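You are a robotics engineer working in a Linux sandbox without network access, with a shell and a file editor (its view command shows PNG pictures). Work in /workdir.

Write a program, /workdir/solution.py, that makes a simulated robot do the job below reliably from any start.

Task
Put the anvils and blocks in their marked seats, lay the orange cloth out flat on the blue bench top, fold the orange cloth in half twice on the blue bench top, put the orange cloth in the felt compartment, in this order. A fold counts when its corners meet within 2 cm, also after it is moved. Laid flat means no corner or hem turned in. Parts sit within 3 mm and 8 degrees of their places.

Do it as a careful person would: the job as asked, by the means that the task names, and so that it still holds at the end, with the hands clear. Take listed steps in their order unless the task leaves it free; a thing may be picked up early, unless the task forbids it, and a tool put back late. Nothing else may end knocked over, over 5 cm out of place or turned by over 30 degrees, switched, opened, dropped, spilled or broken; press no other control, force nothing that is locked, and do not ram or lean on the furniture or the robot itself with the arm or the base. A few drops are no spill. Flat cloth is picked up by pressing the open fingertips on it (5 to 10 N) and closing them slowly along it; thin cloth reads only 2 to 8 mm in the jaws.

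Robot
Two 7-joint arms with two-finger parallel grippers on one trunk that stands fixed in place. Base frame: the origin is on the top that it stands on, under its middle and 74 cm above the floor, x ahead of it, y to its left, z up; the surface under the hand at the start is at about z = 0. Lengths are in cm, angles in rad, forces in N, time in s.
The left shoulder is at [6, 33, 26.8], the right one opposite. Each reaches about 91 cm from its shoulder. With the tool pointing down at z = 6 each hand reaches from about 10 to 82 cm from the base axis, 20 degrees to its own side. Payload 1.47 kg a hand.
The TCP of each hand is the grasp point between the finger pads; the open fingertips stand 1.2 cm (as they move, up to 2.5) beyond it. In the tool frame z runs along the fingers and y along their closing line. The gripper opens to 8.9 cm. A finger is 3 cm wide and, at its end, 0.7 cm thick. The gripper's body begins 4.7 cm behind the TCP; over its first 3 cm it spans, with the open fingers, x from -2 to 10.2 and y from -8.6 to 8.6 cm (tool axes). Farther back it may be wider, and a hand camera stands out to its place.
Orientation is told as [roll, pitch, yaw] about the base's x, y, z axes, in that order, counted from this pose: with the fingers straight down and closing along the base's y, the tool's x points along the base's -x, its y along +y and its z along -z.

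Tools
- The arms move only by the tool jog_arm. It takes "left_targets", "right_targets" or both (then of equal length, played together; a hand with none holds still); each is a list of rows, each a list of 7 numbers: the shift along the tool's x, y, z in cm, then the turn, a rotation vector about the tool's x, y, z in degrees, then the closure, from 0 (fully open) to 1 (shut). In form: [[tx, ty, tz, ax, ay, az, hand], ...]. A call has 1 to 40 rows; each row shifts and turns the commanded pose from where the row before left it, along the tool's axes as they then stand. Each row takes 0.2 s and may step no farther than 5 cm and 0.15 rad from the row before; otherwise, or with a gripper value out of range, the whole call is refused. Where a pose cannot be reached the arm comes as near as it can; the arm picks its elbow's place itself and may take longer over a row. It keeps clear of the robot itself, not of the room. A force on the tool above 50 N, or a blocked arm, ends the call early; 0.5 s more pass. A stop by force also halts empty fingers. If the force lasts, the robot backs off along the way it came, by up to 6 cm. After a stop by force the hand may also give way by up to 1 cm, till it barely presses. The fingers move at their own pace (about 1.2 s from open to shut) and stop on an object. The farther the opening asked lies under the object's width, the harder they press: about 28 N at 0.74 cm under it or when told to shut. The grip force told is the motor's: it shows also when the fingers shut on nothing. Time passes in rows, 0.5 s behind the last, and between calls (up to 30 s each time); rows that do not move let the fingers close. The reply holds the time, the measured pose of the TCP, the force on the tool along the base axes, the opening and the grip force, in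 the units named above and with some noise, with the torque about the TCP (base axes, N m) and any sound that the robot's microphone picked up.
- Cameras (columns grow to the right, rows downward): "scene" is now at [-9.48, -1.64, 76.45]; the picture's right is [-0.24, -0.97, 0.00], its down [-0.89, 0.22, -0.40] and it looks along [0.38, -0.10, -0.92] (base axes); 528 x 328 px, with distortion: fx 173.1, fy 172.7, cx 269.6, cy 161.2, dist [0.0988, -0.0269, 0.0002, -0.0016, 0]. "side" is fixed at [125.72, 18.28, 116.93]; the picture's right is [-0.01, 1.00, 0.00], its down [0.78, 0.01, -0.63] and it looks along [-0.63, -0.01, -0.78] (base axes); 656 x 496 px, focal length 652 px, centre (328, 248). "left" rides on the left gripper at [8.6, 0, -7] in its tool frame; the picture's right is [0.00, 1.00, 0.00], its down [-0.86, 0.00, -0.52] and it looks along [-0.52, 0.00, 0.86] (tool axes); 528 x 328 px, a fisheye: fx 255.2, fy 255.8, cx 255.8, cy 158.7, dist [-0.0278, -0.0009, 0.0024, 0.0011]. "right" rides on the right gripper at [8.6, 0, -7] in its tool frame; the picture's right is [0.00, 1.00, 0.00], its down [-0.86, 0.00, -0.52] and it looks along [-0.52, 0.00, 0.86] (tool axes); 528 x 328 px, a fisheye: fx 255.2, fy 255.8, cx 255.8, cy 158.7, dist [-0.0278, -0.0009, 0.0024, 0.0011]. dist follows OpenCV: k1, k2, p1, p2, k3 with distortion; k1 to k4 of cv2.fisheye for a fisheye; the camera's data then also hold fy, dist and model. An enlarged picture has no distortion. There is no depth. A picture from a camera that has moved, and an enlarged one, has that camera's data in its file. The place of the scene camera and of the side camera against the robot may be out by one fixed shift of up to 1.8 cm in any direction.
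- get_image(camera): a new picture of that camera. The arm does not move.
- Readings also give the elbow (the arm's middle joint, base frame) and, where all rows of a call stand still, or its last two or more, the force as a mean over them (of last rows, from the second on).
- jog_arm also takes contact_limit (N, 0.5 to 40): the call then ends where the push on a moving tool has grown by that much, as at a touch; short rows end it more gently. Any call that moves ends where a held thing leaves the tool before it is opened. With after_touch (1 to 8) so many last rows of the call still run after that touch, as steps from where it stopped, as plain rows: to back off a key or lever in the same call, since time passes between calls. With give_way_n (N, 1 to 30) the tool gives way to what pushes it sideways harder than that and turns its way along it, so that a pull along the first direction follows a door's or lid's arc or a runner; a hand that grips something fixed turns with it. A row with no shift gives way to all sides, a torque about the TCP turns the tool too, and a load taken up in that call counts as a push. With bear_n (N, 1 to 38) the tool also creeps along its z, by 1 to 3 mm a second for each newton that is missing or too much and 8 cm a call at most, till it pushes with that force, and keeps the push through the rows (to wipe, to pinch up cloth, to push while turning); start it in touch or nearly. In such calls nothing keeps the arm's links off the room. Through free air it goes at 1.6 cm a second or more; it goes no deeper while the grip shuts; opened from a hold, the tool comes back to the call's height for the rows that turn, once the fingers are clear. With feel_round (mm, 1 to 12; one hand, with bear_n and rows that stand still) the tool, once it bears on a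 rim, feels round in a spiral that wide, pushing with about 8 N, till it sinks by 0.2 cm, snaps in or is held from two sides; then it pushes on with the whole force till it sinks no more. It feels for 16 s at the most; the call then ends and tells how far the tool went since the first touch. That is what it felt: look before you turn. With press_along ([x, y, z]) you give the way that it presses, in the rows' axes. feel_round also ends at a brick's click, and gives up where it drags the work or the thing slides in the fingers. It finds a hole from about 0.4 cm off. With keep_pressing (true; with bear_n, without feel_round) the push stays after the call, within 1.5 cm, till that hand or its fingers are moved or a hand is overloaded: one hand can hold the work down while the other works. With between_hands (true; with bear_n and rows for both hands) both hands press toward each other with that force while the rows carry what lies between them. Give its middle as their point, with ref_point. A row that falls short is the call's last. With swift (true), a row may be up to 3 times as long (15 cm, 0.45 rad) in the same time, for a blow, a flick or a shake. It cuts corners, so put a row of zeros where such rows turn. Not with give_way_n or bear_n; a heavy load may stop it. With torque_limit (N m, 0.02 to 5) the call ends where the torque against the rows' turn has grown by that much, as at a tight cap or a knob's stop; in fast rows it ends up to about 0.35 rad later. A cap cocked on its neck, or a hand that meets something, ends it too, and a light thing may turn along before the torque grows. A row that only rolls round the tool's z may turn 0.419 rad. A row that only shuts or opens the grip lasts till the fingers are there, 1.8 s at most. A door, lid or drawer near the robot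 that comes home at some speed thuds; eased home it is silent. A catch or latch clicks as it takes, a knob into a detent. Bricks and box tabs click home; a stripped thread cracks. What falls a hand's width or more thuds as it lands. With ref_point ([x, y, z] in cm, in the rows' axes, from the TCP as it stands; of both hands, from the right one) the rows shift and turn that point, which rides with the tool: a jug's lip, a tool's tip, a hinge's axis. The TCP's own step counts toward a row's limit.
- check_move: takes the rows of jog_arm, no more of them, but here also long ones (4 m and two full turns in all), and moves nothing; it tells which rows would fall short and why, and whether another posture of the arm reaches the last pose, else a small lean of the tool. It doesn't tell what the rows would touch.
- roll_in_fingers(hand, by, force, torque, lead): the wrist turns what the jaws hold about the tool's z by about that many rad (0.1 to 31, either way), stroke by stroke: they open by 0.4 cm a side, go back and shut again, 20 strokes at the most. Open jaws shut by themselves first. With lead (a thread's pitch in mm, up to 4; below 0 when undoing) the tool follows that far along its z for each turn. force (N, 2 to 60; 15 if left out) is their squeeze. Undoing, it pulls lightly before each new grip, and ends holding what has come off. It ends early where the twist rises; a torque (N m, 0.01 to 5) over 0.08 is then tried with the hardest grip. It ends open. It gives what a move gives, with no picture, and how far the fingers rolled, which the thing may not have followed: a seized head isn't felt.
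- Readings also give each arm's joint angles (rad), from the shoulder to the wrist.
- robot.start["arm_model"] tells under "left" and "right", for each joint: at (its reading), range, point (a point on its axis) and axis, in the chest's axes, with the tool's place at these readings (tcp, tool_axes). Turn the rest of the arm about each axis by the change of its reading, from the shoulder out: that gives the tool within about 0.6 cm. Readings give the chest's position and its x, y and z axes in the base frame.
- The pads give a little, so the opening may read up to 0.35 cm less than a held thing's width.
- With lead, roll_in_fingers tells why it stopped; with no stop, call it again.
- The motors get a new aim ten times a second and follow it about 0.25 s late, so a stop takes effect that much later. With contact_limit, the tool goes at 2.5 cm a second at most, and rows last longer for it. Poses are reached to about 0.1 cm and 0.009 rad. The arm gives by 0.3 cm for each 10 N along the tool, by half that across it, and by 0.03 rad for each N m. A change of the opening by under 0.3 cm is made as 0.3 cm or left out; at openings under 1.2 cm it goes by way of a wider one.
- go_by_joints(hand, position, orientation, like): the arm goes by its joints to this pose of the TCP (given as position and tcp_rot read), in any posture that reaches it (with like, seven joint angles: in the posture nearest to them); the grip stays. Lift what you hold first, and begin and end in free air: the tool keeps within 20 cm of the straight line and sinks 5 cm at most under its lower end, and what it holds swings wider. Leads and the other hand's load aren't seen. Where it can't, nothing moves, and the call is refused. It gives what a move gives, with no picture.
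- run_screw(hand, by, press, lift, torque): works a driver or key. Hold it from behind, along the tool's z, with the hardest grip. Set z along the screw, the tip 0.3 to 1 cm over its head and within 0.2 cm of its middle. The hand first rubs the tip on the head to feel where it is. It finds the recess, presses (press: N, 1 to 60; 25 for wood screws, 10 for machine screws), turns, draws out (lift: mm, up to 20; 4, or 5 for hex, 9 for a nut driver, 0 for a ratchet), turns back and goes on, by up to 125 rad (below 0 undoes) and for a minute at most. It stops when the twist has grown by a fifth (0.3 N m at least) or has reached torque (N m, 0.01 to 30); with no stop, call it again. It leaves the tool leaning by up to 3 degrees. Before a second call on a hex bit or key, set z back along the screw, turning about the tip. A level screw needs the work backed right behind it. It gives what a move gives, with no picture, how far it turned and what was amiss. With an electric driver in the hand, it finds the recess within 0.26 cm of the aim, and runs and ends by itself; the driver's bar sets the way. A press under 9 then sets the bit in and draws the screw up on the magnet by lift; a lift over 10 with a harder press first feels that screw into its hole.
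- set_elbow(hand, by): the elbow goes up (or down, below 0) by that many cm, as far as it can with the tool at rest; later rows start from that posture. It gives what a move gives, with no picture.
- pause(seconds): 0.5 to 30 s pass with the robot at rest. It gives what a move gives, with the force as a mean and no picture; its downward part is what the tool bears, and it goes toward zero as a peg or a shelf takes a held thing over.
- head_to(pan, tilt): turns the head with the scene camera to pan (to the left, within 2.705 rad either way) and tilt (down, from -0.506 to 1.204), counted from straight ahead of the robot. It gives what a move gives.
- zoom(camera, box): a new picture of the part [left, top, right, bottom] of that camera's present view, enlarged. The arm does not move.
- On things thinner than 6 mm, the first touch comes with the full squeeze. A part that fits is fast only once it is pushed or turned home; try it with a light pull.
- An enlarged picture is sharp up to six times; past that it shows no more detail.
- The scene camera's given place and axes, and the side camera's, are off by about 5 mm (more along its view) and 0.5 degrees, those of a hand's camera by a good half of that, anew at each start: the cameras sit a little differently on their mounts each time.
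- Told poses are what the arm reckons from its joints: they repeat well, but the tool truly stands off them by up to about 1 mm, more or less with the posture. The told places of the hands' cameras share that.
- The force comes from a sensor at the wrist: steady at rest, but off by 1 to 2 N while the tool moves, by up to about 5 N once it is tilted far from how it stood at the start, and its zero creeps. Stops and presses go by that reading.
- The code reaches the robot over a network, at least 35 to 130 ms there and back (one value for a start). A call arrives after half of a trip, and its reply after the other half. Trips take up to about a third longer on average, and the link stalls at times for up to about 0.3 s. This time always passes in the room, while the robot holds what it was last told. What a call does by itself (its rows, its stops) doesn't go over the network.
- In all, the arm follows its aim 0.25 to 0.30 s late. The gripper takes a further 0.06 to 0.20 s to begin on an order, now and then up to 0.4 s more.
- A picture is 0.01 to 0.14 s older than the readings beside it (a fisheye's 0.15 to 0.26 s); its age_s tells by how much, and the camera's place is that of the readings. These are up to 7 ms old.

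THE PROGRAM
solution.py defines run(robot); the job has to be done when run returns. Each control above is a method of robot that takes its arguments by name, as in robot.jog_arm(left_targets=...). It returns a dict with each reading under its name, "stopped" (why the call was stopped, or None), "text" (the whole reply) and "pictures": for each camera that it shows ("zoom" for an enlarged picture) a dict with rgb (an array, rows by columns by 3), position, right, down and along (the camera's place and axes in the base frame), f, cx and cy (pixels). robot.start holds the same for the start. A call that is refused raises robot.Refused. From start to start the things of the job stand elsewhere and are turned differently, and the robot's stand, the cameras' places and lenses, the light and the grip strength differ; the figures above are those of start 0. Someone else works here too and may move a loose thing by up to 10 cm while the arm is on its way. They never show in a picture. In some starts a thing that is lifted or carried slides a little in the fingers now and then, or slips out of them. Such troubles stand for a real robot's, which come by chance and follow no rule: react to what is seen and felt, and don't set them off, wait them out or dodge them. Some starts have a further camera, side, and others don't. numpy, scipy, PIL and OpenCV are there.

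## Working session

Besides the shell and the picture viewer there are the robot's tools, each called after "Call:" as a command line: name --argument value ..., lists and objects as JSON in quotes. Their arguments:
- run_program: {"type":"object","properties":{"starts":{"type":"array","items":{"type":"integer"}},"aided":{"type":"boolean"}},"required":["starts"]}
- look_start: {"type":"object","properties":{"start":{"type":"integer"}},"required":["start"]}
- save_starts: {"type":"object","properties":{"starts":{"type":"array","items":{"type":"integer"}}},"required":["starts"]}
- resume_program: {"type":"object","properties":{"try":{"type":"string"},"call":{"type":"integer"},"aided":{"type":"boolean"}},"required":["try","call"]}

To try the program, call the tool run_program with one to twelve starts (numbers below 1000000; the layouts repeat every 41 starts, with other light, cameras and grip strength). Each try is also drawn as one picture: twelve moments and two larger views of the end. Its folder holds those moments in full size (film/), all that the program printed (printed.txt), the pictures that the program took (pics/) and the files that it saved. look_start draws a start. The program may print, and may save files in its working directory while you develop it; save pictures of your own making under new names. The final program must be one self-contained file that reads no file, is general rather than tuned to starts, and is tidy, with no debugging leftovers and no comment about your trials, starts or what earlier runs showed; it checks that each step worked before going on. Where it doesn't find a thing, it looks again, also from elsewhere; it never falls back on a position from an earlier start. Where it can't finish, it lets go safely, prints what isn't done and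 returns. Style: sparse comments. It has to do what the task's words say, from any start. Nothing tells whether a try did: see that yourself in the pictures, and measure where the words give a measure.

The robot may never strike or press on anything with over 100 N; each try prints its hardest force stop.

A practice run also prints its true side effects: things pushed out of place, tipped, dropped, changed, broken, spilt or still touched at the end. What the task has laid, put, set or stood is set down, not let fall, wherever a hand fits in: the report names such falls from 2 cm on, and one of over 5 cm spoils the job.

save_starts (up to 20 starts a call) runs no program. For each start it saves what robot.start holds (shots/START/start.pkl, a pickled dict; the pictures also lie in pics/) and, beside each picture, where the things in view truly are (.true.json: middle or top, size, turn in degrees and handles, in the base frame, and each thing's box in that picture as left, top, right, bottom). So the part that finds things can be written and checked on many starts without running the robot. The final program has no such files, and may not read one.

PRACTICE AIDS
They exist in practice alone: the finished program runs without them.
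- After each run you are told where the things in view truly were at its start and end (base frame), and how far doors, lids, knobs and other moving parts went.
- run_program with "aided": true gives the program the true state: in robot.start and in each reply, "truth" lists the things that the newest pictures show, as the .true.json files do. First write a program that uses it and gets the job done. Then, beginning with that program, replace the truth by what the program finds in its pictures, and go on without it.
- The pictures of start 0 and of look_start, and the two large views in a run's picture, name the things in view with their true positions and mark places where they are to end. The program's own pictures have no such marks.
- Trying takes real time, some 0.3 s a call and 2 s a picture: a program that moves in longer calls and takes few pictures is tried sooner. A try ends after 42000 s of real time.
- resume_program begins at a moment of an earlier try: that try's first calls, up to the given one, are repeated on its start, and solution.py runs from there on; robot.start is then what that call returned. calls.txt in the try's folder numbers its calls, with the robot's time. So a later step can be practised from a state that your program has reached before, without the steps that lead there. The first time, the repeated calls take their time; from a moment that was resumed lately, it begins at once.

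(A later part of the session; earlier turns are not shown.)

```bash
cd /workdir; ls src; wc -l src/*; cat build.sh bx.sh
```

```text
_x.py
base.py
cloth.py
cloth_v1.txt
devhooks.py
exp1.py
exp2.py
exp3.py
exp4.py
exp5.py
parts.py
run_cloth.py
run_parts.py
shapes.py
survey.py
vision.py
   191 src/_x.py
   302 src/base.py
   443 src/cloth.py
   249 src/cloth_v1.txt
    93 src/devhooks.py
    44 src/exp1.py
    21 src/exp2.py
    17 src/exp3.py
   132 src/exp4.py
    59 src/exp5.py
   321 src/parts.py
    21 src/run_cloth.py
    10 src/run_parts.py
   168 src/shapes.py
   269 src/survey.py
   181 src/vision.py
  2521 total
#!/bin/bash
# usage: build.sh main-file [more modules]
cd /workdir/src
m=$1
C=""; [ -f cloth.py ] && C=cloth.py
cat base.py shapes.py vision.py survey.py parts.py $C devhooks.py $m.py > ../solution.py
python -m pyflakes ../solution.py 2>/dev/null || python -m py_compile ../solution.py
#!/bin/bash
cd /workdir; cat src/exp4.py src/$1.py > src/_x.py; ./build.sh _x
```

```bash
cd /workdir; cat src/base.py
```

```text
from itertools import combinations, product

import cv2
import numpy as np
from scipy import ndimage
from scipy.optimize import least_squares
from scipy.spatial.transform import Rotation

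HANDS = ("left", "right")
OTHER = {"left": "right", "right": "left"}
SIDE = {"left": 1, "right": -1}
UP = np.array([0.0, 0.0, 1.0])
TOOL_DOWN = np.diag([-1.0, 1.0, -1.0])
CAMERA_AT = np.array([8.6, 0.0, -7.0])
CAMERA_TILT = np.radians(31.1)
FULL_OPEN = 8.9


class Trouble(Exception):
    """A step did not work out."""


def unit(v):
    v = np.asarray(v, float)
    return v / np.maximum(np.linalg.norm(v, axis=-1, keepdims=True), 1e-12)


def norm(v):
    return np.linalg.norm(v, axis=-1)


def turn(rotvec):
    return Rotation.from_rotvec(rotvec).as_matrix()


def rotvec(R):
    return Rotation.from_matrix(R).as_rotvec()


def heading(v):
    return np.arctan2(v[1], v[0])


def level(angle):
    return np.array([np.cos(angle), np.sin(angle), 0.0])


def wrap(angle):
    return (angle + np.pi) % (2 * np.pi) - np.pi


def at_height(p, z):
    return np.array([p[0], p[1], z], float)


class Pose:
    def __init__(self, p=(0, 0, 0), R=np.eye(3)):
        self.p, self.R = np.array(p, float), np.array(R, float)

    def __call__(self, points):
        return np.asarray(points, float) @ self.R.T + self.p

    def __matmul__(self, other):
        return Pose(self(other.p), self.R @ other.R)

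    def inv(self):
        return Pose(-self.R.T @ self.p, self.R.T)

    def shifted(self, by):
        return Pose(self.p + by, self.R)


def tip_reach(width):
    """How far the fingertips stand beyond the TCP; they swing on 5.5 cm links."""
    return np.sqrt(5.5 ** 2 - (3.55 - (FULL_OPEN - width) / 2) ** 2) - 3.0


def tool_axes(yaw, lean=(0, 0, 0)):
    """Tool turned by yaw, with its fingers leaning from straight down toward the level vector lean (rad)."""
    return turn(np.cross(lean, UP)) @ turn(UP * yaw) @ TOOL_DOWN


def tool_yaw(R):
    return np.arctan2(-R[1, 0] - R[0, 1], R[1, 1] - R[0, 0])


def tool_lean(R):
    return unit(at_height(R[:, 2], 0)) * (np.pi - tilt_of(R))


def tilt_of(R):
    return np.arccos(np.clip(R[2, 2], -1, 1))


class View:
    """A picture with its camera."""

    def __init__(self, picture, mount=Pose(), fingers=()):
        self.rgb, self.fingers, self.tone = picture["rgb"], fingers, None
        axes = np.array([picture["right"], picture["down"], picture["along"]], float).T
        self.told = Pose(picture["position"], Rotation.from_matrix(axes).as_matrix())
        self.pose = self.told @ mount
        self.f = np.array([picture["f"], picture.get("fy", picture["f"])], float)
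        self.centre = np.array([picture["cx"], picture["cy"]], float)
        self.size = np.array(self.rgb.shape[1::-1])
        self.lens = None
        if picture.get("model"):
            k = picture["dist"]
            if picture["model"] == "fisheye":
                a = np.linspace(0, 1.5, 400)
                self.lens = np.tan(a), a * (1 + k[0] * a ** 2 + k[1] * a ** 4 + k[2] * a ** 6 + k[3] * a ** 8)
            else:
                r = np.linspace(0, 1.9, 400)
                self.lens = r, np.maximum.accumulate(r * (1 + k[0] * r ** 2 + k[1] * r ** 4 + k[4] * r ** 6))

    def project(self, points):
        q = (np.asarray(points, float) - self.pose.p) @ self.pose.R
        xy = q[..., :2] / np.maximum(q[..., 2:], 1e-3)
        if self.lens:
            r = np.maximum(norm(xy), 1e-9)
            xy = xy * (np.interp(r, *self.lens, right=50) / r)[..., None]
        return xy * self.f + self.centre

    def rays(self, pixels):
        xy = (np.asarray(pixels, float) - self.centre) / self.f
        if self.lens:
            r = np.maximum(norm(xy), 1e-9)
            xy = xy * (np.interp(r, *self.lens[::-1]) / r)[..., None]
        return unit(np.concatenate([xy, np.ones_like(xy[..., :1])], -1) @ self.pose.R.T)

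    def on_level(self, pixels, z):
        d = self.rays(pixels)
        return self.pose.p + d * (z - self.pose.p[2]) / np.minimum(d[..., 2:], -1e-3)

    def inside(self, pixels, margin=0):
        return np.all((pixels >= margin) & (pixels <= self.size - 1 - margin), -1)


class Rig:
    """The two arms and their cameras, moved by poses in the base frame."""

    def __init__(self, robot):
        self.robot = robot
        self.state = dict(robot.start)
        self.opening = {h: self.width(h) if self.state[h + "_finger_force"] < 5 else 0.0 for h in HANDS}
        self.mount = {h: Pose() for h in (*HANDS, "scene", "side")}
        self.shoulder = {"left": np.array([6, 33, 26.8]), "right": np.array([6, -33, 26.8])}
        self.lens = {}

    def note(self, reply):
        self.state.update(reply)
        return reply

    def pose(self, hand):
        R = Rotation.from_euler("xyz", self.state[hand + "_tcp_rot"]).as_matrix() @ TOOL_DOWN
        return Pose(self.state[hand + "_position"], R)

    def width(self, hand):
        return self.state[hand + "_width"]

    def force(self, hand):
        return np.array(self.state[hand + "_ft_force"], float)

    def fingers(self):
        return [solid.placed(self.pose(h)) for h in HANDS for solid in gripper_solids(self.width(h))]

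    def last_joint(self, hand):
        return self.state[hand + "_joint angles"][6] * SIDE[hand]

    def wrist_turn(self, hand, pose):
        """The tool's yaw counted from the middle of the last joint's range."""
        return wrap(tool_yaw(pose.R) - heading(pose([0, 0, -25]) - self.shoulder[hand]) - np.pi)

    def path(self, hand, goals, step, swing, counts=None):
        """Poses from the present one through the goals, never turning the wrist through its stop."""
        start = self.pose(hand)
        twist = self.last_joint(hand) + wrap(self.wrist_turn(hand, start) - self.last_joint(hand))
        legs = []
        for i, goal in enumerate(goals):
            yaw0, lean0, lean1 = tool_yaw(start.R), tool_lean(start.R), tool_lean(goal.R)
            spin = wrap(tool_yaw(goal.R) - yaw0)
            change = self.wrist_turn(hand, goal) - twist
            if abs(spin) > 0.3 or norm(goal.p - start.p) > 15:
                spin = change + wrap(spin - change)
            twist += spin + wrap(change - spin)
            n = counts[i] if counts else int(max(1, np.ceil(norm(goal.p - start.p) / step),
                                                 np.ceil(np.hypot(spin, 1.3 * norm(lean1 - lean0)) / swing)))
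            legs.append([Pose(start.p + (goal.p - start.p) * s, tool_axes(yaw0 + spin * s, lean0 + (lean1 - lean0) * s))
                         for s in np.arange(1, n + 1) / n])
            start = goal
        return legs

    def rows(self, start, poses, openings):
        out = []
        for pose, opening in zip(poses, openings):
            step = start.inv() @ pose
            closure = float(np.clip(1 - opening / FULL_OPEN, 0, 1))
            out.append([*step.p.tolist(), *np.degrees(rotvec(step.R)).tolist(), closure])
            start = pose
        return out

    def jog(self, rows, **options):
        for i in range(0, len(next(iter(rows.values()))), 40):
            reply = self.note(self.robot.jog_arm(**{h + "_targets": r[i:i + 40] for h, r in rows.items()}, **options))
            debug("jog", {h: self.pose(h).p for h in rows}, (reply["stopped"] or "")[:90], reply["text"][:200] * ("out of reach" in reply["text"]))
            if reply["stopped"] or "out of reach" in reply["text"]:
                return False
        return True

    def move(self, goals, opening=None, step=4.0, swing=0.125, rest=0, **options):
        """Take each hand in goals through its poses, together; tells whether they came through."""
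        goals = {h: [g] if isinstance(g, Pose) else list(g) for h, g in goals.items()}
        counts = np.max([[len(leg) for leg in self.path(h, g, step, swing)] for h, g in goals.items()], 0).tolist()
        rows = {}
        for h, g in goals.items():
            poses = sum(self.path(h, g, step, swing, counts), []) + g[-1:] * rest
            self.opening[h] = self.opening[h] if opening is None else opening
            rows[h] = self.rows(self.pose(h), poses, [self.opening[h]] * len(poses))
        return self.jog(rows, **options)

    def stroke(self, shifts, openings, **options):
        """Shift the hands from where they were last sent, a row for each shift, so that a push is kept up."""
        rows = {}
        for h, way in shifts.items():
            rows[h] = self.rows(self.pose(h), [self.pose(h).shifted(by) for by in way], openings)
            self.opening[h] = openings[-1]
        return self.jog(rows, **options)

    def route(self, hand, goal, height=16.0):
        """Up, across and down to the goal."""
        ends = self.pose(hand), goal
        return [Pose(at_height(end.p, max(end.p[2], height)), end.R) for end in ends] + [goal]

    def travel(self, hand, goal, opening=None):
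        if self.move({hand: self.route(hand, goal)}, opening, rest=2):
            return
        if not self.state["stopped"]:
            self.unbend(hand)
        if not self.move({hand: self.route(hand, goal, 22)}, opening, rest=2):
            raise Trouble(f"the {hand} hand was stopped on its way")

    def unbend(self, hand):
        """Bring an arm that has run out of reach back to an easy posture."""
        out = at_height(self.pose(hand).p - self.shoulder[hand], 0)
        place = self.shoulder[hand] + unit(out) * np.clip(norm(out) - 10, 30, 50)
        try:
            self.note(self.robot.go_by_joints(hand=hand, position=place.tolist(), orientation=[0, 0, float(wrap(heading(out) + np.pi))],
                                              like=list(self.robot.start[hand + "_joint angles"])))
            debug("unbent", self.state["text"][:300])
        except self.robot.Refused as refusal:
            print(refusal)

    def park(self, hand):
        outward = 0.7 * SIDE[hand]
        place = self.shoulder[hand] + 30 * level(outward) + 2 * UP
        if norm(self.pose(hand).p - place) > 3:
            self.travel(hand, Pose(place, tool_axes(outward + np.pi + np.clip(self.last_joint(hand), -2.4, 2.4))))

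    def reaches(self, hand, goals):
        poses = sum(self.path(hand, goals, 12.0, 0.5), [])
        try:
            reply = self.robot.check_move(**{hand + "_targets": self.rows(self.pose(hand), poses, [4.0] * len(poses))})
        except self.robot.Refused as refusal:
            debug("refused", str(refusal))
            return False
        debug("check", reply["text"][:300])
        return "fall short" not in reply["text"]

    def grip(self, hand, opening, rows=1, rest=0):
        openings = np.linspace(self.opening[hand], opening, rows + 1)[1:].tolist() + [opening] * rest
        return self.stroke({hand: np.zeros((len(openings), 3))}, openings)

    def picture(self, camera):
        picture = self.note(self.robot.get_image(camera=camera))["pictures"][camera]
        view = View(picture, self.mount[camera], self.fingers())
        if camera in HANDS:
            self.lens[camera] = View(picture)
            self.lens[camera].pose = self.pose(camera).inv() @ view.told
        return view

    def close_up(self, hand, point, radius):
        """An enlarged picture of a ball round the point."""
        if hand not in self.lens:
            self.picture(hand)
        lens = self.lens[hand]
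        q = self.pose(hand).inv()(point)
        half = min(lens.f[0] * np.arctan(radius / norm(q - lens.pose.p)), lens.size[1] / 2 - 1)
        middle = np.clip(lens.project(q), half, lens.size - 1 - half)
        box = np.round([*(middle - half), *(middle + half)]).astype(int).tolist()
        picture = self.note(self.robot.zoom(camera=hand, box=box))["pictures"]["zoom"]
        return View(picture, self.mount[hand], self.fingers())


def camera_pose(target, distance, yaw, slant=0.0):
    """Tool pose whose camera looks at target, heading yaw, slant rad up from straight down."""
    R = tool_axes(yaw, level(yaw) * (slant - CAMERA_TILT))
    sight = level(yaw) * np.sin(slant) - UP * np.cos(slant)
    return Pose(np.asarray(target) - sight * distance - R @ CAMERA_AT, R)


def tips_at(point, R, width=0.0):
    return Pose(np.asarray(point) - R[:, 2] * tip_reach(width), R)
```

```bash
cd /workdir; cat src/cloth.py
```

```text
CLOTH_SIDE = 30.7
LAYER = 0.115
GAPE = 4.0
FINGER_IN = 1.7
V = dict(inset=1.5, smooth=True, two=True, spine=-0.6, truth=False)


def ease(s):
    s = np.clip(s, 0, 1)
    return s * s * (3 - 2 * s)


def cloth_mask(view, site):
    """The cloth's pixels; against the wood of the case only its strong colour tells it apart."""
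    hue, saturation, _ = colours(view.rgb)
    ground = view.on_level(pixel_grid(view.size)[::2, ::2], 0)
    wood = hidden(CASE.placed(site.case), view.pose.p, ground, 0.6).repeat(2, 0).repeat(2, 1)
    near = (site.bench.depth(ground) > -60).repeat(2, 0).repeat(2, 1)
    strong = ndimage.binary_opening((saturation > 0.7) & (hue < 38), iterations=5)
    return ndimage.binary_opening(is_orange(view.rgb) & near & (strong | ~wood), iterations=2)


class Outline:
    """The cloth's outline on the bench, anticlockwise in even steps."""

    STEP = 0.25

    def __init__(self, view, pixels, z):
        points = view.on_level(pixels, z) * [1, 1, 0]
        if cv2.contourArea(np.float32(points[:, :2]), True) < 0:
            points = points[::-1]
        points = ndimage.gaussian_filter1d(points, 1.5, 0, mode="wrap")
        way = np.cumsum(norm(points - np.roll(points, 1, 0)))
        steps = np.arange(0, way[-1], self.STEP)
        self.points = np.array([np.interp(steps, way, c, period=way[-1]) for c in points.T]).T
        self.view, self.z = view, z
        self.area, self.middle = area(self.points), (self.points.min(0) + self.points.max(0)) / 2
        ahead, behind = np.roll(self.points, -8, 0) - self.points, self.points - np.roll(self.points, 8, 0)
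        bend = wrap(heading(ahead.T) - heading(behind.T))
        self.marks = np.flatnonzero((bend == ndimage.maximum_filter1d(bend, 21, mode="wrap")) & (bend > 0.3))

    def at(self, marks):
        return self.points[np.asarray(marks) % len(self.points)]

    def depth(self, point):
        return cv2.pointPolygonTest(np.float32(self.points[:, :2]), (float(point[0]), float(point[1])), True)

    def edges(self, mark, near=3, far=20):
        """The directions in which the outline leaves a corner, ahead and behind."""
        return unit(self.at([mark + far, mark - far]) - self.at([mark + near, mark - near]))

    def angle(self, mark, near=3, far=20):
        ahead, behind = self.edges(mark, near, far)
        return (heading(behind) - heading(ahead)) % (2 * np.pi)

    def shading(self, mark):
        """How unevenly the cloth is lit just inside a corner."""
        patch = self.at(mark) + (pixel_grid([30, 30]) * 0.1 + 0.6) @ self.edges(mark, 1, 14) + UP * self.z
        tone = np.log(blur(sample(self.view.rgb, self.view.project(patch)).mean(-1), 1.5) + 5)
        return np.hypot(*np.gradient(tone, 0.1)).mean()

    def neatness(self, mark):
        """From 0 to 1: how much a corner looks like one of the cloth's own, lying flat."""
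        faults = [(self.angle(mark) - np.pi / 2) / 0.45, (self.angle(mark, 0, 5) - 1.65) / 0.35, self.shading(mark) / 0.12]
        return 1 / (1 + np.sum(np.square(faults)))

    def waviness(self, first, last):
        edge = self.at(first + np.arange((last - first) % len(self.points) + 1))
        return np.abs(np.cross(edge - edge[0], unit(edge[-1] - edge[0]))[:, 2]).max()

    def quadrangle(self):
        """The four corners that span the most of the outline, and how far the outline strays from their sides."""
        if len(self.marks) < 4:
            return self.at([0] * 4), np.inf
        marks = max(combinations(self.marks, 4), key=lambda four: area(self.at(four)))
        return self.at(marks), max(self.waviness(marks[i - 1], marks[i]) for i in range(4))

    def sides(self):
        corners = self.quadrangle()[0]
        return norm(np.roll(corners, -1, 0) - corners)

    def rim(self, start, way):
        """Where a straight way from inside the cloth leaves it."""
        ahead = self.points[(self.points - start) @ way > 0]
        return start + way * ((ahead[norm(np.cross(ahead - start, way)).argmin()] - start) @ way)


def tool_at(shoulder, tips, yaw, width=0.0, lean=np.zeros(3)):
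    """The tool's pose for a place of its fingertips; beyond the arm's reach it leans outward."""
    out = at_height(tips - shoulder, 0)
    excess = norm(out - 27 * lean) - upright_reach(tips[2])
    return tips_at(tips, tool_axes(yaw, lean + unit(out) * np.clip(excess / 25, 0, 0.6)), width)


def upright_reach(height):
    return np.sqrt(62.5 ** 2 - height ** 2) + 7.4


def hands_apart(tools, shoulders):
    balls, radii = np.array([[0, 0, -11], [0, 0, -22], [8, 0, -10]]), np.array([5.5, 5.0, 2.9])
    gaps = norm(tools["left"](balls)[:, None] - tools["right"](balls)) - radii - radii[:, None]
    forearms = [norm((np.linspace(tools[h].p, shoulders[h], 30) - tools[OTHER[h]].p)[:, :2]).min() for h in HANDS]
    return gaps.min() > 0.8 and min(forearms) > 11


class Hold:
    """One pinch, or two side by side, that move as one.

    A station tells where they are: the fingertips' middle, the heading in which they draw the cloth,
    how much each hand is still turned to its own bit of hem, and how far the fingers trail.
    """

    def __init__(self, rig, mouths, outward, cameras):
        self.rig, self.hands, self.outward = rig, list(mouths), outward
        middle, forward = np.mean(list(mouths.values()), 0), unit(sum(outward.values()))
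        line = unit(mouths["left"] - mouths["right"]) if len(mouths) == 2 else np.cross(UP, forward)
        self.side = np.sign(np.cross(forward, line)[2])
        angle = heading(line) - self.side * np.pi / 2
        self.span = 2 * norm(mouths["left"] - middle)
        self.yaws = {h: -cameras[h] * self.side * np.pi / 2 for h in mouths}
        self.skews = {h: wrap(heading(outward[h]) - angle) for h in mouths}
        self.station = np.array([*middle, angle, 1, 0])

    def tools(self, station, width=0.0):
        middle, (angle, skew, lean) = station[:3], station[3:]
        return {h: tool_at(self.rig.shoulder[h], middle + level(angle + self.side * np.pi / 2) * SIDE[h] * self.span / 2,
                           angle + self.yaws[h] + skew * self.skews[h], width, -lean * level(angle)) for h in self.hands}

    def plan(self, end, forward, drop, travel, landing):
        """Stations that hang the cloth up, drop long, and then draw it out over travel to the end."""
        angle = self.station[3] + wrap(heading(forward) - self.station[3])
        top = np.array([*(end - forward * travel + UP * (drop + 4.5)), angle, 0, 0])
        change = top - self.station
        n = int(max(norm(change[:2]) / 2.4, change[2] / 2.1, abs(change[3]) / 0.075, 7)) + 1
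        self.rise = [self.station + change * ease([(s - 0.15) / 0.85] * 2 + [0.1 + 1.25 * s] + [s] * 3) for s in np.arange(1, n + 1) / n]
        n = int(travel / 2.6) + 4
        steep = max(min(drop - 3 - landing, travel - 7), 0)
        self.descent = [np.array([*(end - forward * left + UP * np.interp(left, [0, 1.08 * steep, travel], [landing, landing + steep, drop + 4.5])), angle, 0, 0])
                        for left in travel * (1 - ease(np.arange(1, n + 1) / n))]
        return self

    def feasible(self, obstacles):
        rig, path = self.rig, [self.tools(s) for s in [self.station] + (self.rise + self.descent)[::-2][::-1]]
        for h, tool in path[0].items():
            twists = np.unwrap([rig.wrist_turn(h, tools[h]) for tools in path])
            skin = np.vstack([tool(gripper_points(GAPE)) + self.outward[h] * by for by in (0, GAPE / 2)])
            if np.abs(twists).max() > 2.8 or tool.R[2, 2] > -0.9999 or gap(obstacles, skin + UP * 0.7) < 0.5:
                return False
        return len(self.hands) == 1 or all(hands_apart(tools, rig.shoulder) for tools in path)


class Folding:
    """Spreads the cloth, folds it twice and lays it on the felt."""

    def __init__(self, site):
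        self.site, self.rig = site, site.rig
        self.along, self.across = site.case.R[:, 0], site.case.R[:, 1]
        self.obstacles = CASE.placed(site.case) + ROBOT_FEET
        near = np.clip(site.case.inv()(self.rig.shoulder["right"])[0] + 52, 17, 25)
        self.middle = site.case([near + CLOTH_SIDE / 2, 3, 0])
        self.last_seen, self.trail = self.place(8, -7), None

    def place(self, along, across):
        return self.middle + along * self.along + across * self.across

    def way(self, degrees):
        return level(heading(self.along) + np.radians(degrees))

    def look_from_above(self, middle, radius):
        rig, height = self.rig, min(1.6 * radius + 6, 45)
        out = at_height(middle + (0.3 * height - 6.5) * self.across - rig.shoulder["left"], 0)
        over = at_height(rig.shoulder["left"] + unit(out) * np.clip(norm(out), 22, upright_reach(height)), height)
        aside = tool_at(rig.shoulder["right"], at_height(self.site.case([-8 if norm(middle - self.site.case.p) < 16 else 4, -19, 0]), 19),
                        heading(self.way(225)))
        goals = {"left": Pose(over, tool_axes(heading(-self.across))), "right": aside}
        if not rig.move({h: rig.route(h, goal, 10) for h, goal in goals.items()}, FULL_OPEN, step=4.8, swing=0.14, rest=2):
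            for hand in HANDS[::-1]:
                rig.travel(hand, goals[hand])
        return rig.close_up("left", at_height(middle, 0), radius)

    def look(self, radius=25, z=0.2):
        """The cloth's whole outline, looked for first where it was left."""
        spots = [self.last_seen, self.place(12, -8), self.site.case(FELT), self.place(5, 18), self.place(28, 5)]
        for _ in range(8):
            if not spots:
                break
            view = self.look_from_above(spots.pop(0), radius)
            found = blobs(cloth_mask(view, self.site))
            outline = found and Outline(view, found[0], z)
            if outline and outline.area > 40:
                debug("look", dict(keep=1, view=view, outline=outline.points, case=self.site.case, z=z), outline.area, outline.sides(), outline.quadrangle()[1], cloth_truth(self))
                self.last_seen = outline.middle
                if in_sight(view, outline.points + UP * z, 4).mean() > 0.995:
                    return outline
                spots.insert(0, outline.middle)
            radius = 29
        raise Trouble("the cloth was not found")

    def first_feasible(self, holds):
        return next((hold for hold in holds if hold.feasible(self.obstacles)), None)

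    def pinch(self, hold, sweep):
        """Press the open fingertips on the cloth and close them; with sweep the outer finger alone moves."""
        rig, tools = self.rig, hold.tools(hold.station, GAPE)
        idle = {h: rig.force(h)[2] for h in tools}
        routes = {}
        for h, tool in tools.items():
            tool = tool.shifted(hold.outward[h] * sweep * GAPE / 2)
            routes[h] = rig.route(h, tool.shifted(UP * 3), 11) + [tool.shifted(UP * z) for z in (1.6, 0.8, 0.3, 0)]
        if not rig.move(routes, GAPE, step=4.8, swing=0.14, rest=2):
            raise Trouble("the fingers did not get down to the cloth")
        debug("pressed", {h: rig.force(h) for h in tools}, idle)
        widths = [*np.linspace(GAPE, 0, 9), 0, 0, 0]
        shifts = {h: [UP * (tip_reach(w) - tip_reach(GAPE) - 0.03 * (9 + idle[h] - rig.force(h)[2]))
                      - hold.outward[h] * sweep * (GAPE - w) / 2 for w in widths] for h in tools}
        rig.stroke({h: way + [way[-1] + UP * z for z in (0.5, 1.3)] for h, way in shifts.items()}, widths + [0, 0])
        debug("pinched", {h: rig.width(h) for h in tools})
        if not self.holding(hold):
            raise Trouble("the fingers did not catch the cloth")

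    def holding(self, hold):
        return min(self.rig.width(h) for h in hold.hands) > 0.6 * LAYER

    def follow(self, hold, stations, **options):
        path = [hold.tools(s) for s in stations]
        arrived = self.rig.move({h: [tools[h] for tools in path] for h in hold.hands}, step=4.9, swing=0.145, **options)
        hold.station = stations[np.argmin([norm(tools["left"].p - self.rig.pose("left").p) for tools in path])]
        return arrived

    def carry(self, hold, stations, **options):
        if not self.follow(hold, stations, **options) or not self.holding(hold):
            self.put_down(hold)
            raise Trouble("the cloth did not stay in the fingers")
        debug("peek", self, hold.station[:3], {h: self.rig.width(h) for h in hold.hands})

    def put_down(self, hold):
        """Lower what is still held onto the free part of the bench."""
        here = hold.station
        if max(self.rig.width(h) for h in hold.hands) > 0.6 * LAYER:
            share = 1 if len(hold.hands) == 1 else np.clip(here[2] / 15 - 0.3, 0, 1)
            low = np.array([*at_height(here[:3] + share * (self.place(3, 0) - here[:3]), 1.5), *here[3:]])
            self.follow(hold, np.linspace(here, low, int(norm(low - here) / 3) + 3)[1:])

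    def let_go(self):
        rig = self.rig
        hands = [h for h in HANDS if rig.opening[h] <= GAPE]
        if hands:
            rig.stroke({h: np.outer([0.4, 0.5, 0.6, 0.7, 0.8, 3], UP) for h in hands}, [GAPE + 0.5] * 6)

    def smooth_down(self, hold):
        """Set the hem down backward so that it lies outward, then wipe the pinched pleat flat with the leading fingers."""
        rig, forward, lean = self.rig, level(hold.descent[-1][3]), 0.12
        idle = {h: rig.force(h)[2] for h in hold.hands}
        end = hold.descent[-1]
        if not V["smooth"]:
            self.carry(hold, hold.descent + [end + np.array([*(-forward * 0.6 - UP * 1.4), 0, 0, 0])])
            rig.stroke({h: np.outer([0.01, 0.02, 0.03, 0.04, 0.05, 0.06, 1, 3], UP) for h in hold.hands}, [7.0] * 8)
            return
        change = np.array([*(-forward * 2.6 - UP * end[2]), 0, 0, lean])
        self.carry(hold, hold.descent + [end + change * [a, a, z, 0, 0, z] for a, z in ((0.3, 0.25), (0.65, 0.55), (0.95, 0.85), (1, 1))], rest=2)
        debug("landed", {h: rig.force(h) for h in hold.hands}, idle)
        widths, slide = [0, 1, 2, 3] + [GAPE] * 10, [0] * 6 + [0.7, 2, 3.4, 4.5, 5, 5, 5, 5]
        rise = [0, 0, 0.03, 0.07, 0.11, 0.15] + [0.17] * 5 + [0.6, 2, 4]
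        rig.stroke({h: np.outer(slide, forward) + np.outer(rise, UP) - UP * 0.03 * (4 + idle[h] - rig.force(h)[2]) for h in hold.hands}, widths)

    def drop_ridge(self, hold):
        """Open so that the pinched ridge falls forward."""
        self.carry(hold, hold.descent)
        forward = level(hold.station[3])
        way = [forward * a + UP * z for a, z in ((0.01, 0), (0.2, 0), (0.8, 0), (1.6, 0), (2.4, 0.1), (3.2, 0.4), (4, 1.4), (4.3, 4))]
        self.rig.stroke(dict.fromkeys(hold.hands, way), [GAPE + 0.5] * len(way))

    def single_holds(self, outline):
        """Pinches for the left hand: at the corners that look best, else anywhere on the cloth."""
        spots = []
        for mark in sorted(outline.marks, key=lambda m: -self.trust(outline, m)):
            inward = unit(outline.edges(mark).sum(0))
            spots.append((outline.at(mark) + inward * (2 + GAPE), -inward))
        inner = [p for p in Plan(outline.middle, 15, 2.5).points.reshape(-1, 3) if outline.depth(p) > 2]
        for point in sorted(inner, key=outline.depth, reverse=True):
            spots += [(at_height(point, z), way) for z in (0, FELT[2]) for way in (self.along, self.across)]
        for (mouth, outward), camera in product(spots, (1, -1)):
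            if outline.depth(mouth) > 1:
                yield Hold(self.rig, {"left": mouth}, {"left": outward}, {"left": camera})

    def draw_out(self, outline):
        """Hang the cloth from one hand and lay it down at full length, so that one of its own corners trails."""
        forward, end = self.way(78), self.place(0, 22)
        hold = self.first_feasible(hold.plan(end, forward, 36, 43, 3) for hold in self.single_holds(outline))
        if not hold:
            raise Trouble("the cloth is out of reach")
        debug("draw out", self.site.case.inv()(hold.station[:3]))
        self.pinch(hold, True)
        self.carry(hold, hold.rise)
        self.smooth_down(hold)
        self.last_seen, self.trail = end - 12 * forward, -forward

    def trust(self, outline, mark):
        """How likely a corner of the outline is one of the cloth's own; the one that hung lowest always is."""
        if V["truth"] and truth("orange cloth"):
            return 0.3 * outline.neatness(mark) + 1.2 * np.exp(-norm((np.array(truth("orange cloth")["own_corners"]) - outline.at(mark))[:, :2]).min() / 3)
        if self.trail is None:
            return outline.neatness(mark)
        lag = (outline.points @ self.trail).max() - outline.at(mark) @ self.trail
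        return outline.neatness(mark) + 0.4 * np.exp(-lag / 5)

    def hem_spot(self, outline, mark, leaving, chord, sense):
        """The pinch next to a corner on the edge that leaves it: the place of its inner finger, and the way out."""
        along = level(heading(chord) + np.clip(wrap(heading(leaving) - heading(chord)), -0.6, 0.6))
        inward = np.cross(UP, along) * sense
        for shift in np.arange(FINGER_IN, 7, 0.5):
            mouth = outline.at(mark) + along * shift + inward * (V["inset"] + GAPE)
            if outline.depth(mouth) > 0.4:
                break
        return mouth, -inward

    def hem_holds(self, outline):
        """Two-handed pinches at the ends of an edge, those first that are most likely a whole hem."""
        trust, edges = {m: self.trust(outline, m) for m in outline.marks}, []
        for a, b in product(outline.marks, repeat=2):
            length = norm(outline.at(b) - outline.at(a))
            if 19 < length < CLOTH_SIDE + 3 and (b - a) % len(outline.points) * outline.STEP < min(1.5 * length, CLOTH_SIDE + 9):
                merit = trust[a] + trust[b] + max(trust[a], trust[b]) - 0.02 * abs(length - CLOTH_SIDE) - 0.08 * outline.waviness(a, b)
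                edges.append((merit, a, b))
        for merit, a, b in sorted(edges, reverse=True):
            chord = outline.at(b) - outline.at(a)
            spots = [self.hem_spot(outline, a, outline.edges(a)[0], chord, 1), self.hem_spot(outline, b, outline.edges(b)[1], -chord, -1)]
            for order, cameras in product((1, -1), ((1, 1), (-1, 1))):
                mouths, outward = (dict(zip(HANDS, pair)) for pair in zip(*spots[::order]))
                hold = Hold(self.rig, mouths, outward, dict(zip(HANDS, cameras)))
                forward = -hold.side * self.across
                end = self.place(max(hold.span + 2 * FINGER_IN - CLOTH_SIDE, 0) / 2, 0) + 14.5 * forward
                drop = np.hypot(CLOTH_SIDE - V["inset"] - GAPE, CLOTH_SIDE - hold.span)
                debug("note", hold, merit, trust[a], trust[b], self.site.case.inv()(outline.at([a, b]))[:, :2].ravel(), hold.span, max(edges)[0])
                yield hold.plan(end, forward, drop, 35, 3)

    def tighten(self, hold):
        """Draw the hands apart until the cloth is taut between them or a whole hem long."""
        rig, full = self.rig, CLOTH_SIDE - 2 * FINGER_IN
        if hold.span < full - 1:
            hold.span = full
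            taut = not self.follow(hold, [hold.station], contact_limit=3.5)
            tips = [rig.pose(h)([0, 0, tip_reach(0)]) for h in HANDS]
            hold.span = norm(tips[0] - tips[1]) - 0.5 * taut
            debug("tightened", taut, hold.span, {h: (rig.force(h), rig.width(h)) for h in HANDS})

    def spread_by(self, hold):
        debug("spread", *hold.note)
        self.pinch(hold, True)
        self.carry(hold, hold.rise)
        self.tighten(hold)
        self.smooth_down(hold)
        self.trail = -level(hold.station[3])
        self.last_seen = hold.station[:3] + 5 * self.trail

    def is_flat(self, outline):
        return outline.quadrangle()[1] < 1.4 and np.abs(outline.sides() - CLOTH_SIDE).max() < 1.4 and outline.area > 0.94 * CLOTH_SIDE ** 2

    def fold_holds(self, outline, spans, cameras):
        """Two-handed pinches at the ends of a line that halves the cloth and is between the two spans long."""
        corners = outline.quadrangle()[0]
        middles = (corners + np.roll(corners, -1, 0)) / 2
        for i in sorted(range(4), key=lambda i: -middles[i] @ self.way(20)):
            line = unit(middles[i] - middles[i - 2])
            ends = [outline.rim(corners.mean(0), line * SIDE[h]) for h in HANDS]
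            span = norm(ends[0] - ends[1])
            if spans[0] < span < spans[1]:
                mouths = {h: np.mean(ends, 0) + line * SIDE[h] * max(span / 2 - FINGER_IN, 6.05) for h in HANDS}
                if spans[1] < 25 and not V["two"]:
                    mouths = {"left": np.mean(ends, 0)}
                for sense in (1, -1):
                    yield Hold(self.rig, mouths, dict.fromkeys(mouths, np.cross(UP, line) * sense), dict(zip(HANDS, cameras)))

    def fold_by(self, hold, length):
        """Lift the cloth by its middle line, so that its halves hang together, and lay them down as one."""
        self.pinch(hold, False)
        self.carry(hold, hold.rise)
        self.drop_ridge(hold)
        self.last_seen, self.trail = hold.station[:3] - level(hold.station[3]) * (CLOTH_SIDE / 4 - GAPE / 2), None
        outline = self.look(length / 2 + 6, 0.4)
        _, long, short, _ = box_round(outline.points)
        debug("FOLDED", long, short, outline.area / long / short, fold_error(length))
        if abs(long - length) > 3 or abs(short - CLOTH_SIDE / 2) > 3:
            raise Trouble("the fold did not come out even")
        return outline

    def first_fold(self, outline):
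        drop = (CLOTH_SIDE - GAPE) / 2
        return self.first_feasible(hold.plan(self.place(-1.5, -4 - 5.5 * hold.side), -hold.side * self.across, drop, drop + 9, 0.8)
                                   for hold in self.fold_holds(outline, (25, 35), (1, 1)))

    def second_fold(self, outline):
        drop = (CLOTH_SIDE - GAPE) / 2
        hold = self.first_feasible(hold.plan(self.place(-12, 4), self.way(137), drop, drop + 7, 1.0)
                                   for hold in self.fold_holds(outline, (12, 19), (1, -1)))
        if not hold:
            raise Trouble("the folded cloth is out of reach")
        return hold

    def stow(self, outline, spine):
        """Take the packet by its closed edge and lay it in the felt."""
        corners = outline.quadrangle()[0]
        outward = max(unit(np.cross(np.roll(corners, -1, 0) - corners, UP)), key=lambda way: way @ spine)
        edge, depth = outline.rim(corners.mean(0), outward), V["spine"] + GAPE
        length = norm(edge - outline.rim(corners.mean(0), -outward))
        felt = self.site.case(FELT)
        hold = self.first_feasible(Hold(self.rig, {"left": edge - outward * depth}, {"left": outward}, {"left": camera})
                                   .plan(felt + forward * (length / 2 - depth), forward, length - depth, length - depth + 5, 1.2)
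                                   for forward, camera in product((-self.along, self.across), (1, -1)))
        if not hold:
            raise Trouble("the folded cloth is out of reach")
        self.pinch(hold, True)
        self.carry(hold, hold.rise)
        self.last_seen = felt
        self.drop_ridge(hold)
        outline = self.look(14, FELT[2] + 0.4)
        middle, long, short, _ = box_round(outline.points)
        debug("STOWED", self.site.case.inv()(middle), long, short, outline.area / long / short, fold_error(15))
        raise Trouble("again")

    def run(self):
        lays = 0
        for _ in range(30):
            outline = self.look()
            try:
                hold = (self.is_flat(outline) or lays >= 4 and outline.area > 780 and outline.quadrangle()[1] < 2) and self.first_fold(outline)
                if hold:
                    lays = 0
                    hold = self.second_fold(self.fold_by(hold, CLOTH_SIDE))
                    outline = self.fold_by(hold, CLOTH_SIDE / 2)
                    return self.stow(outline, level(hold.station[3]))
                lays += 1
                hold = self.first_feasible(self.hem_holds(outline))
                if hold:
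                    self.spread_by(hold)
                else:
                    self.draw_out(outline)
            except Trouble as trouble:
                debug("TROUBLE", str(trouble))
                self.let_go()
                self.trail = None
```

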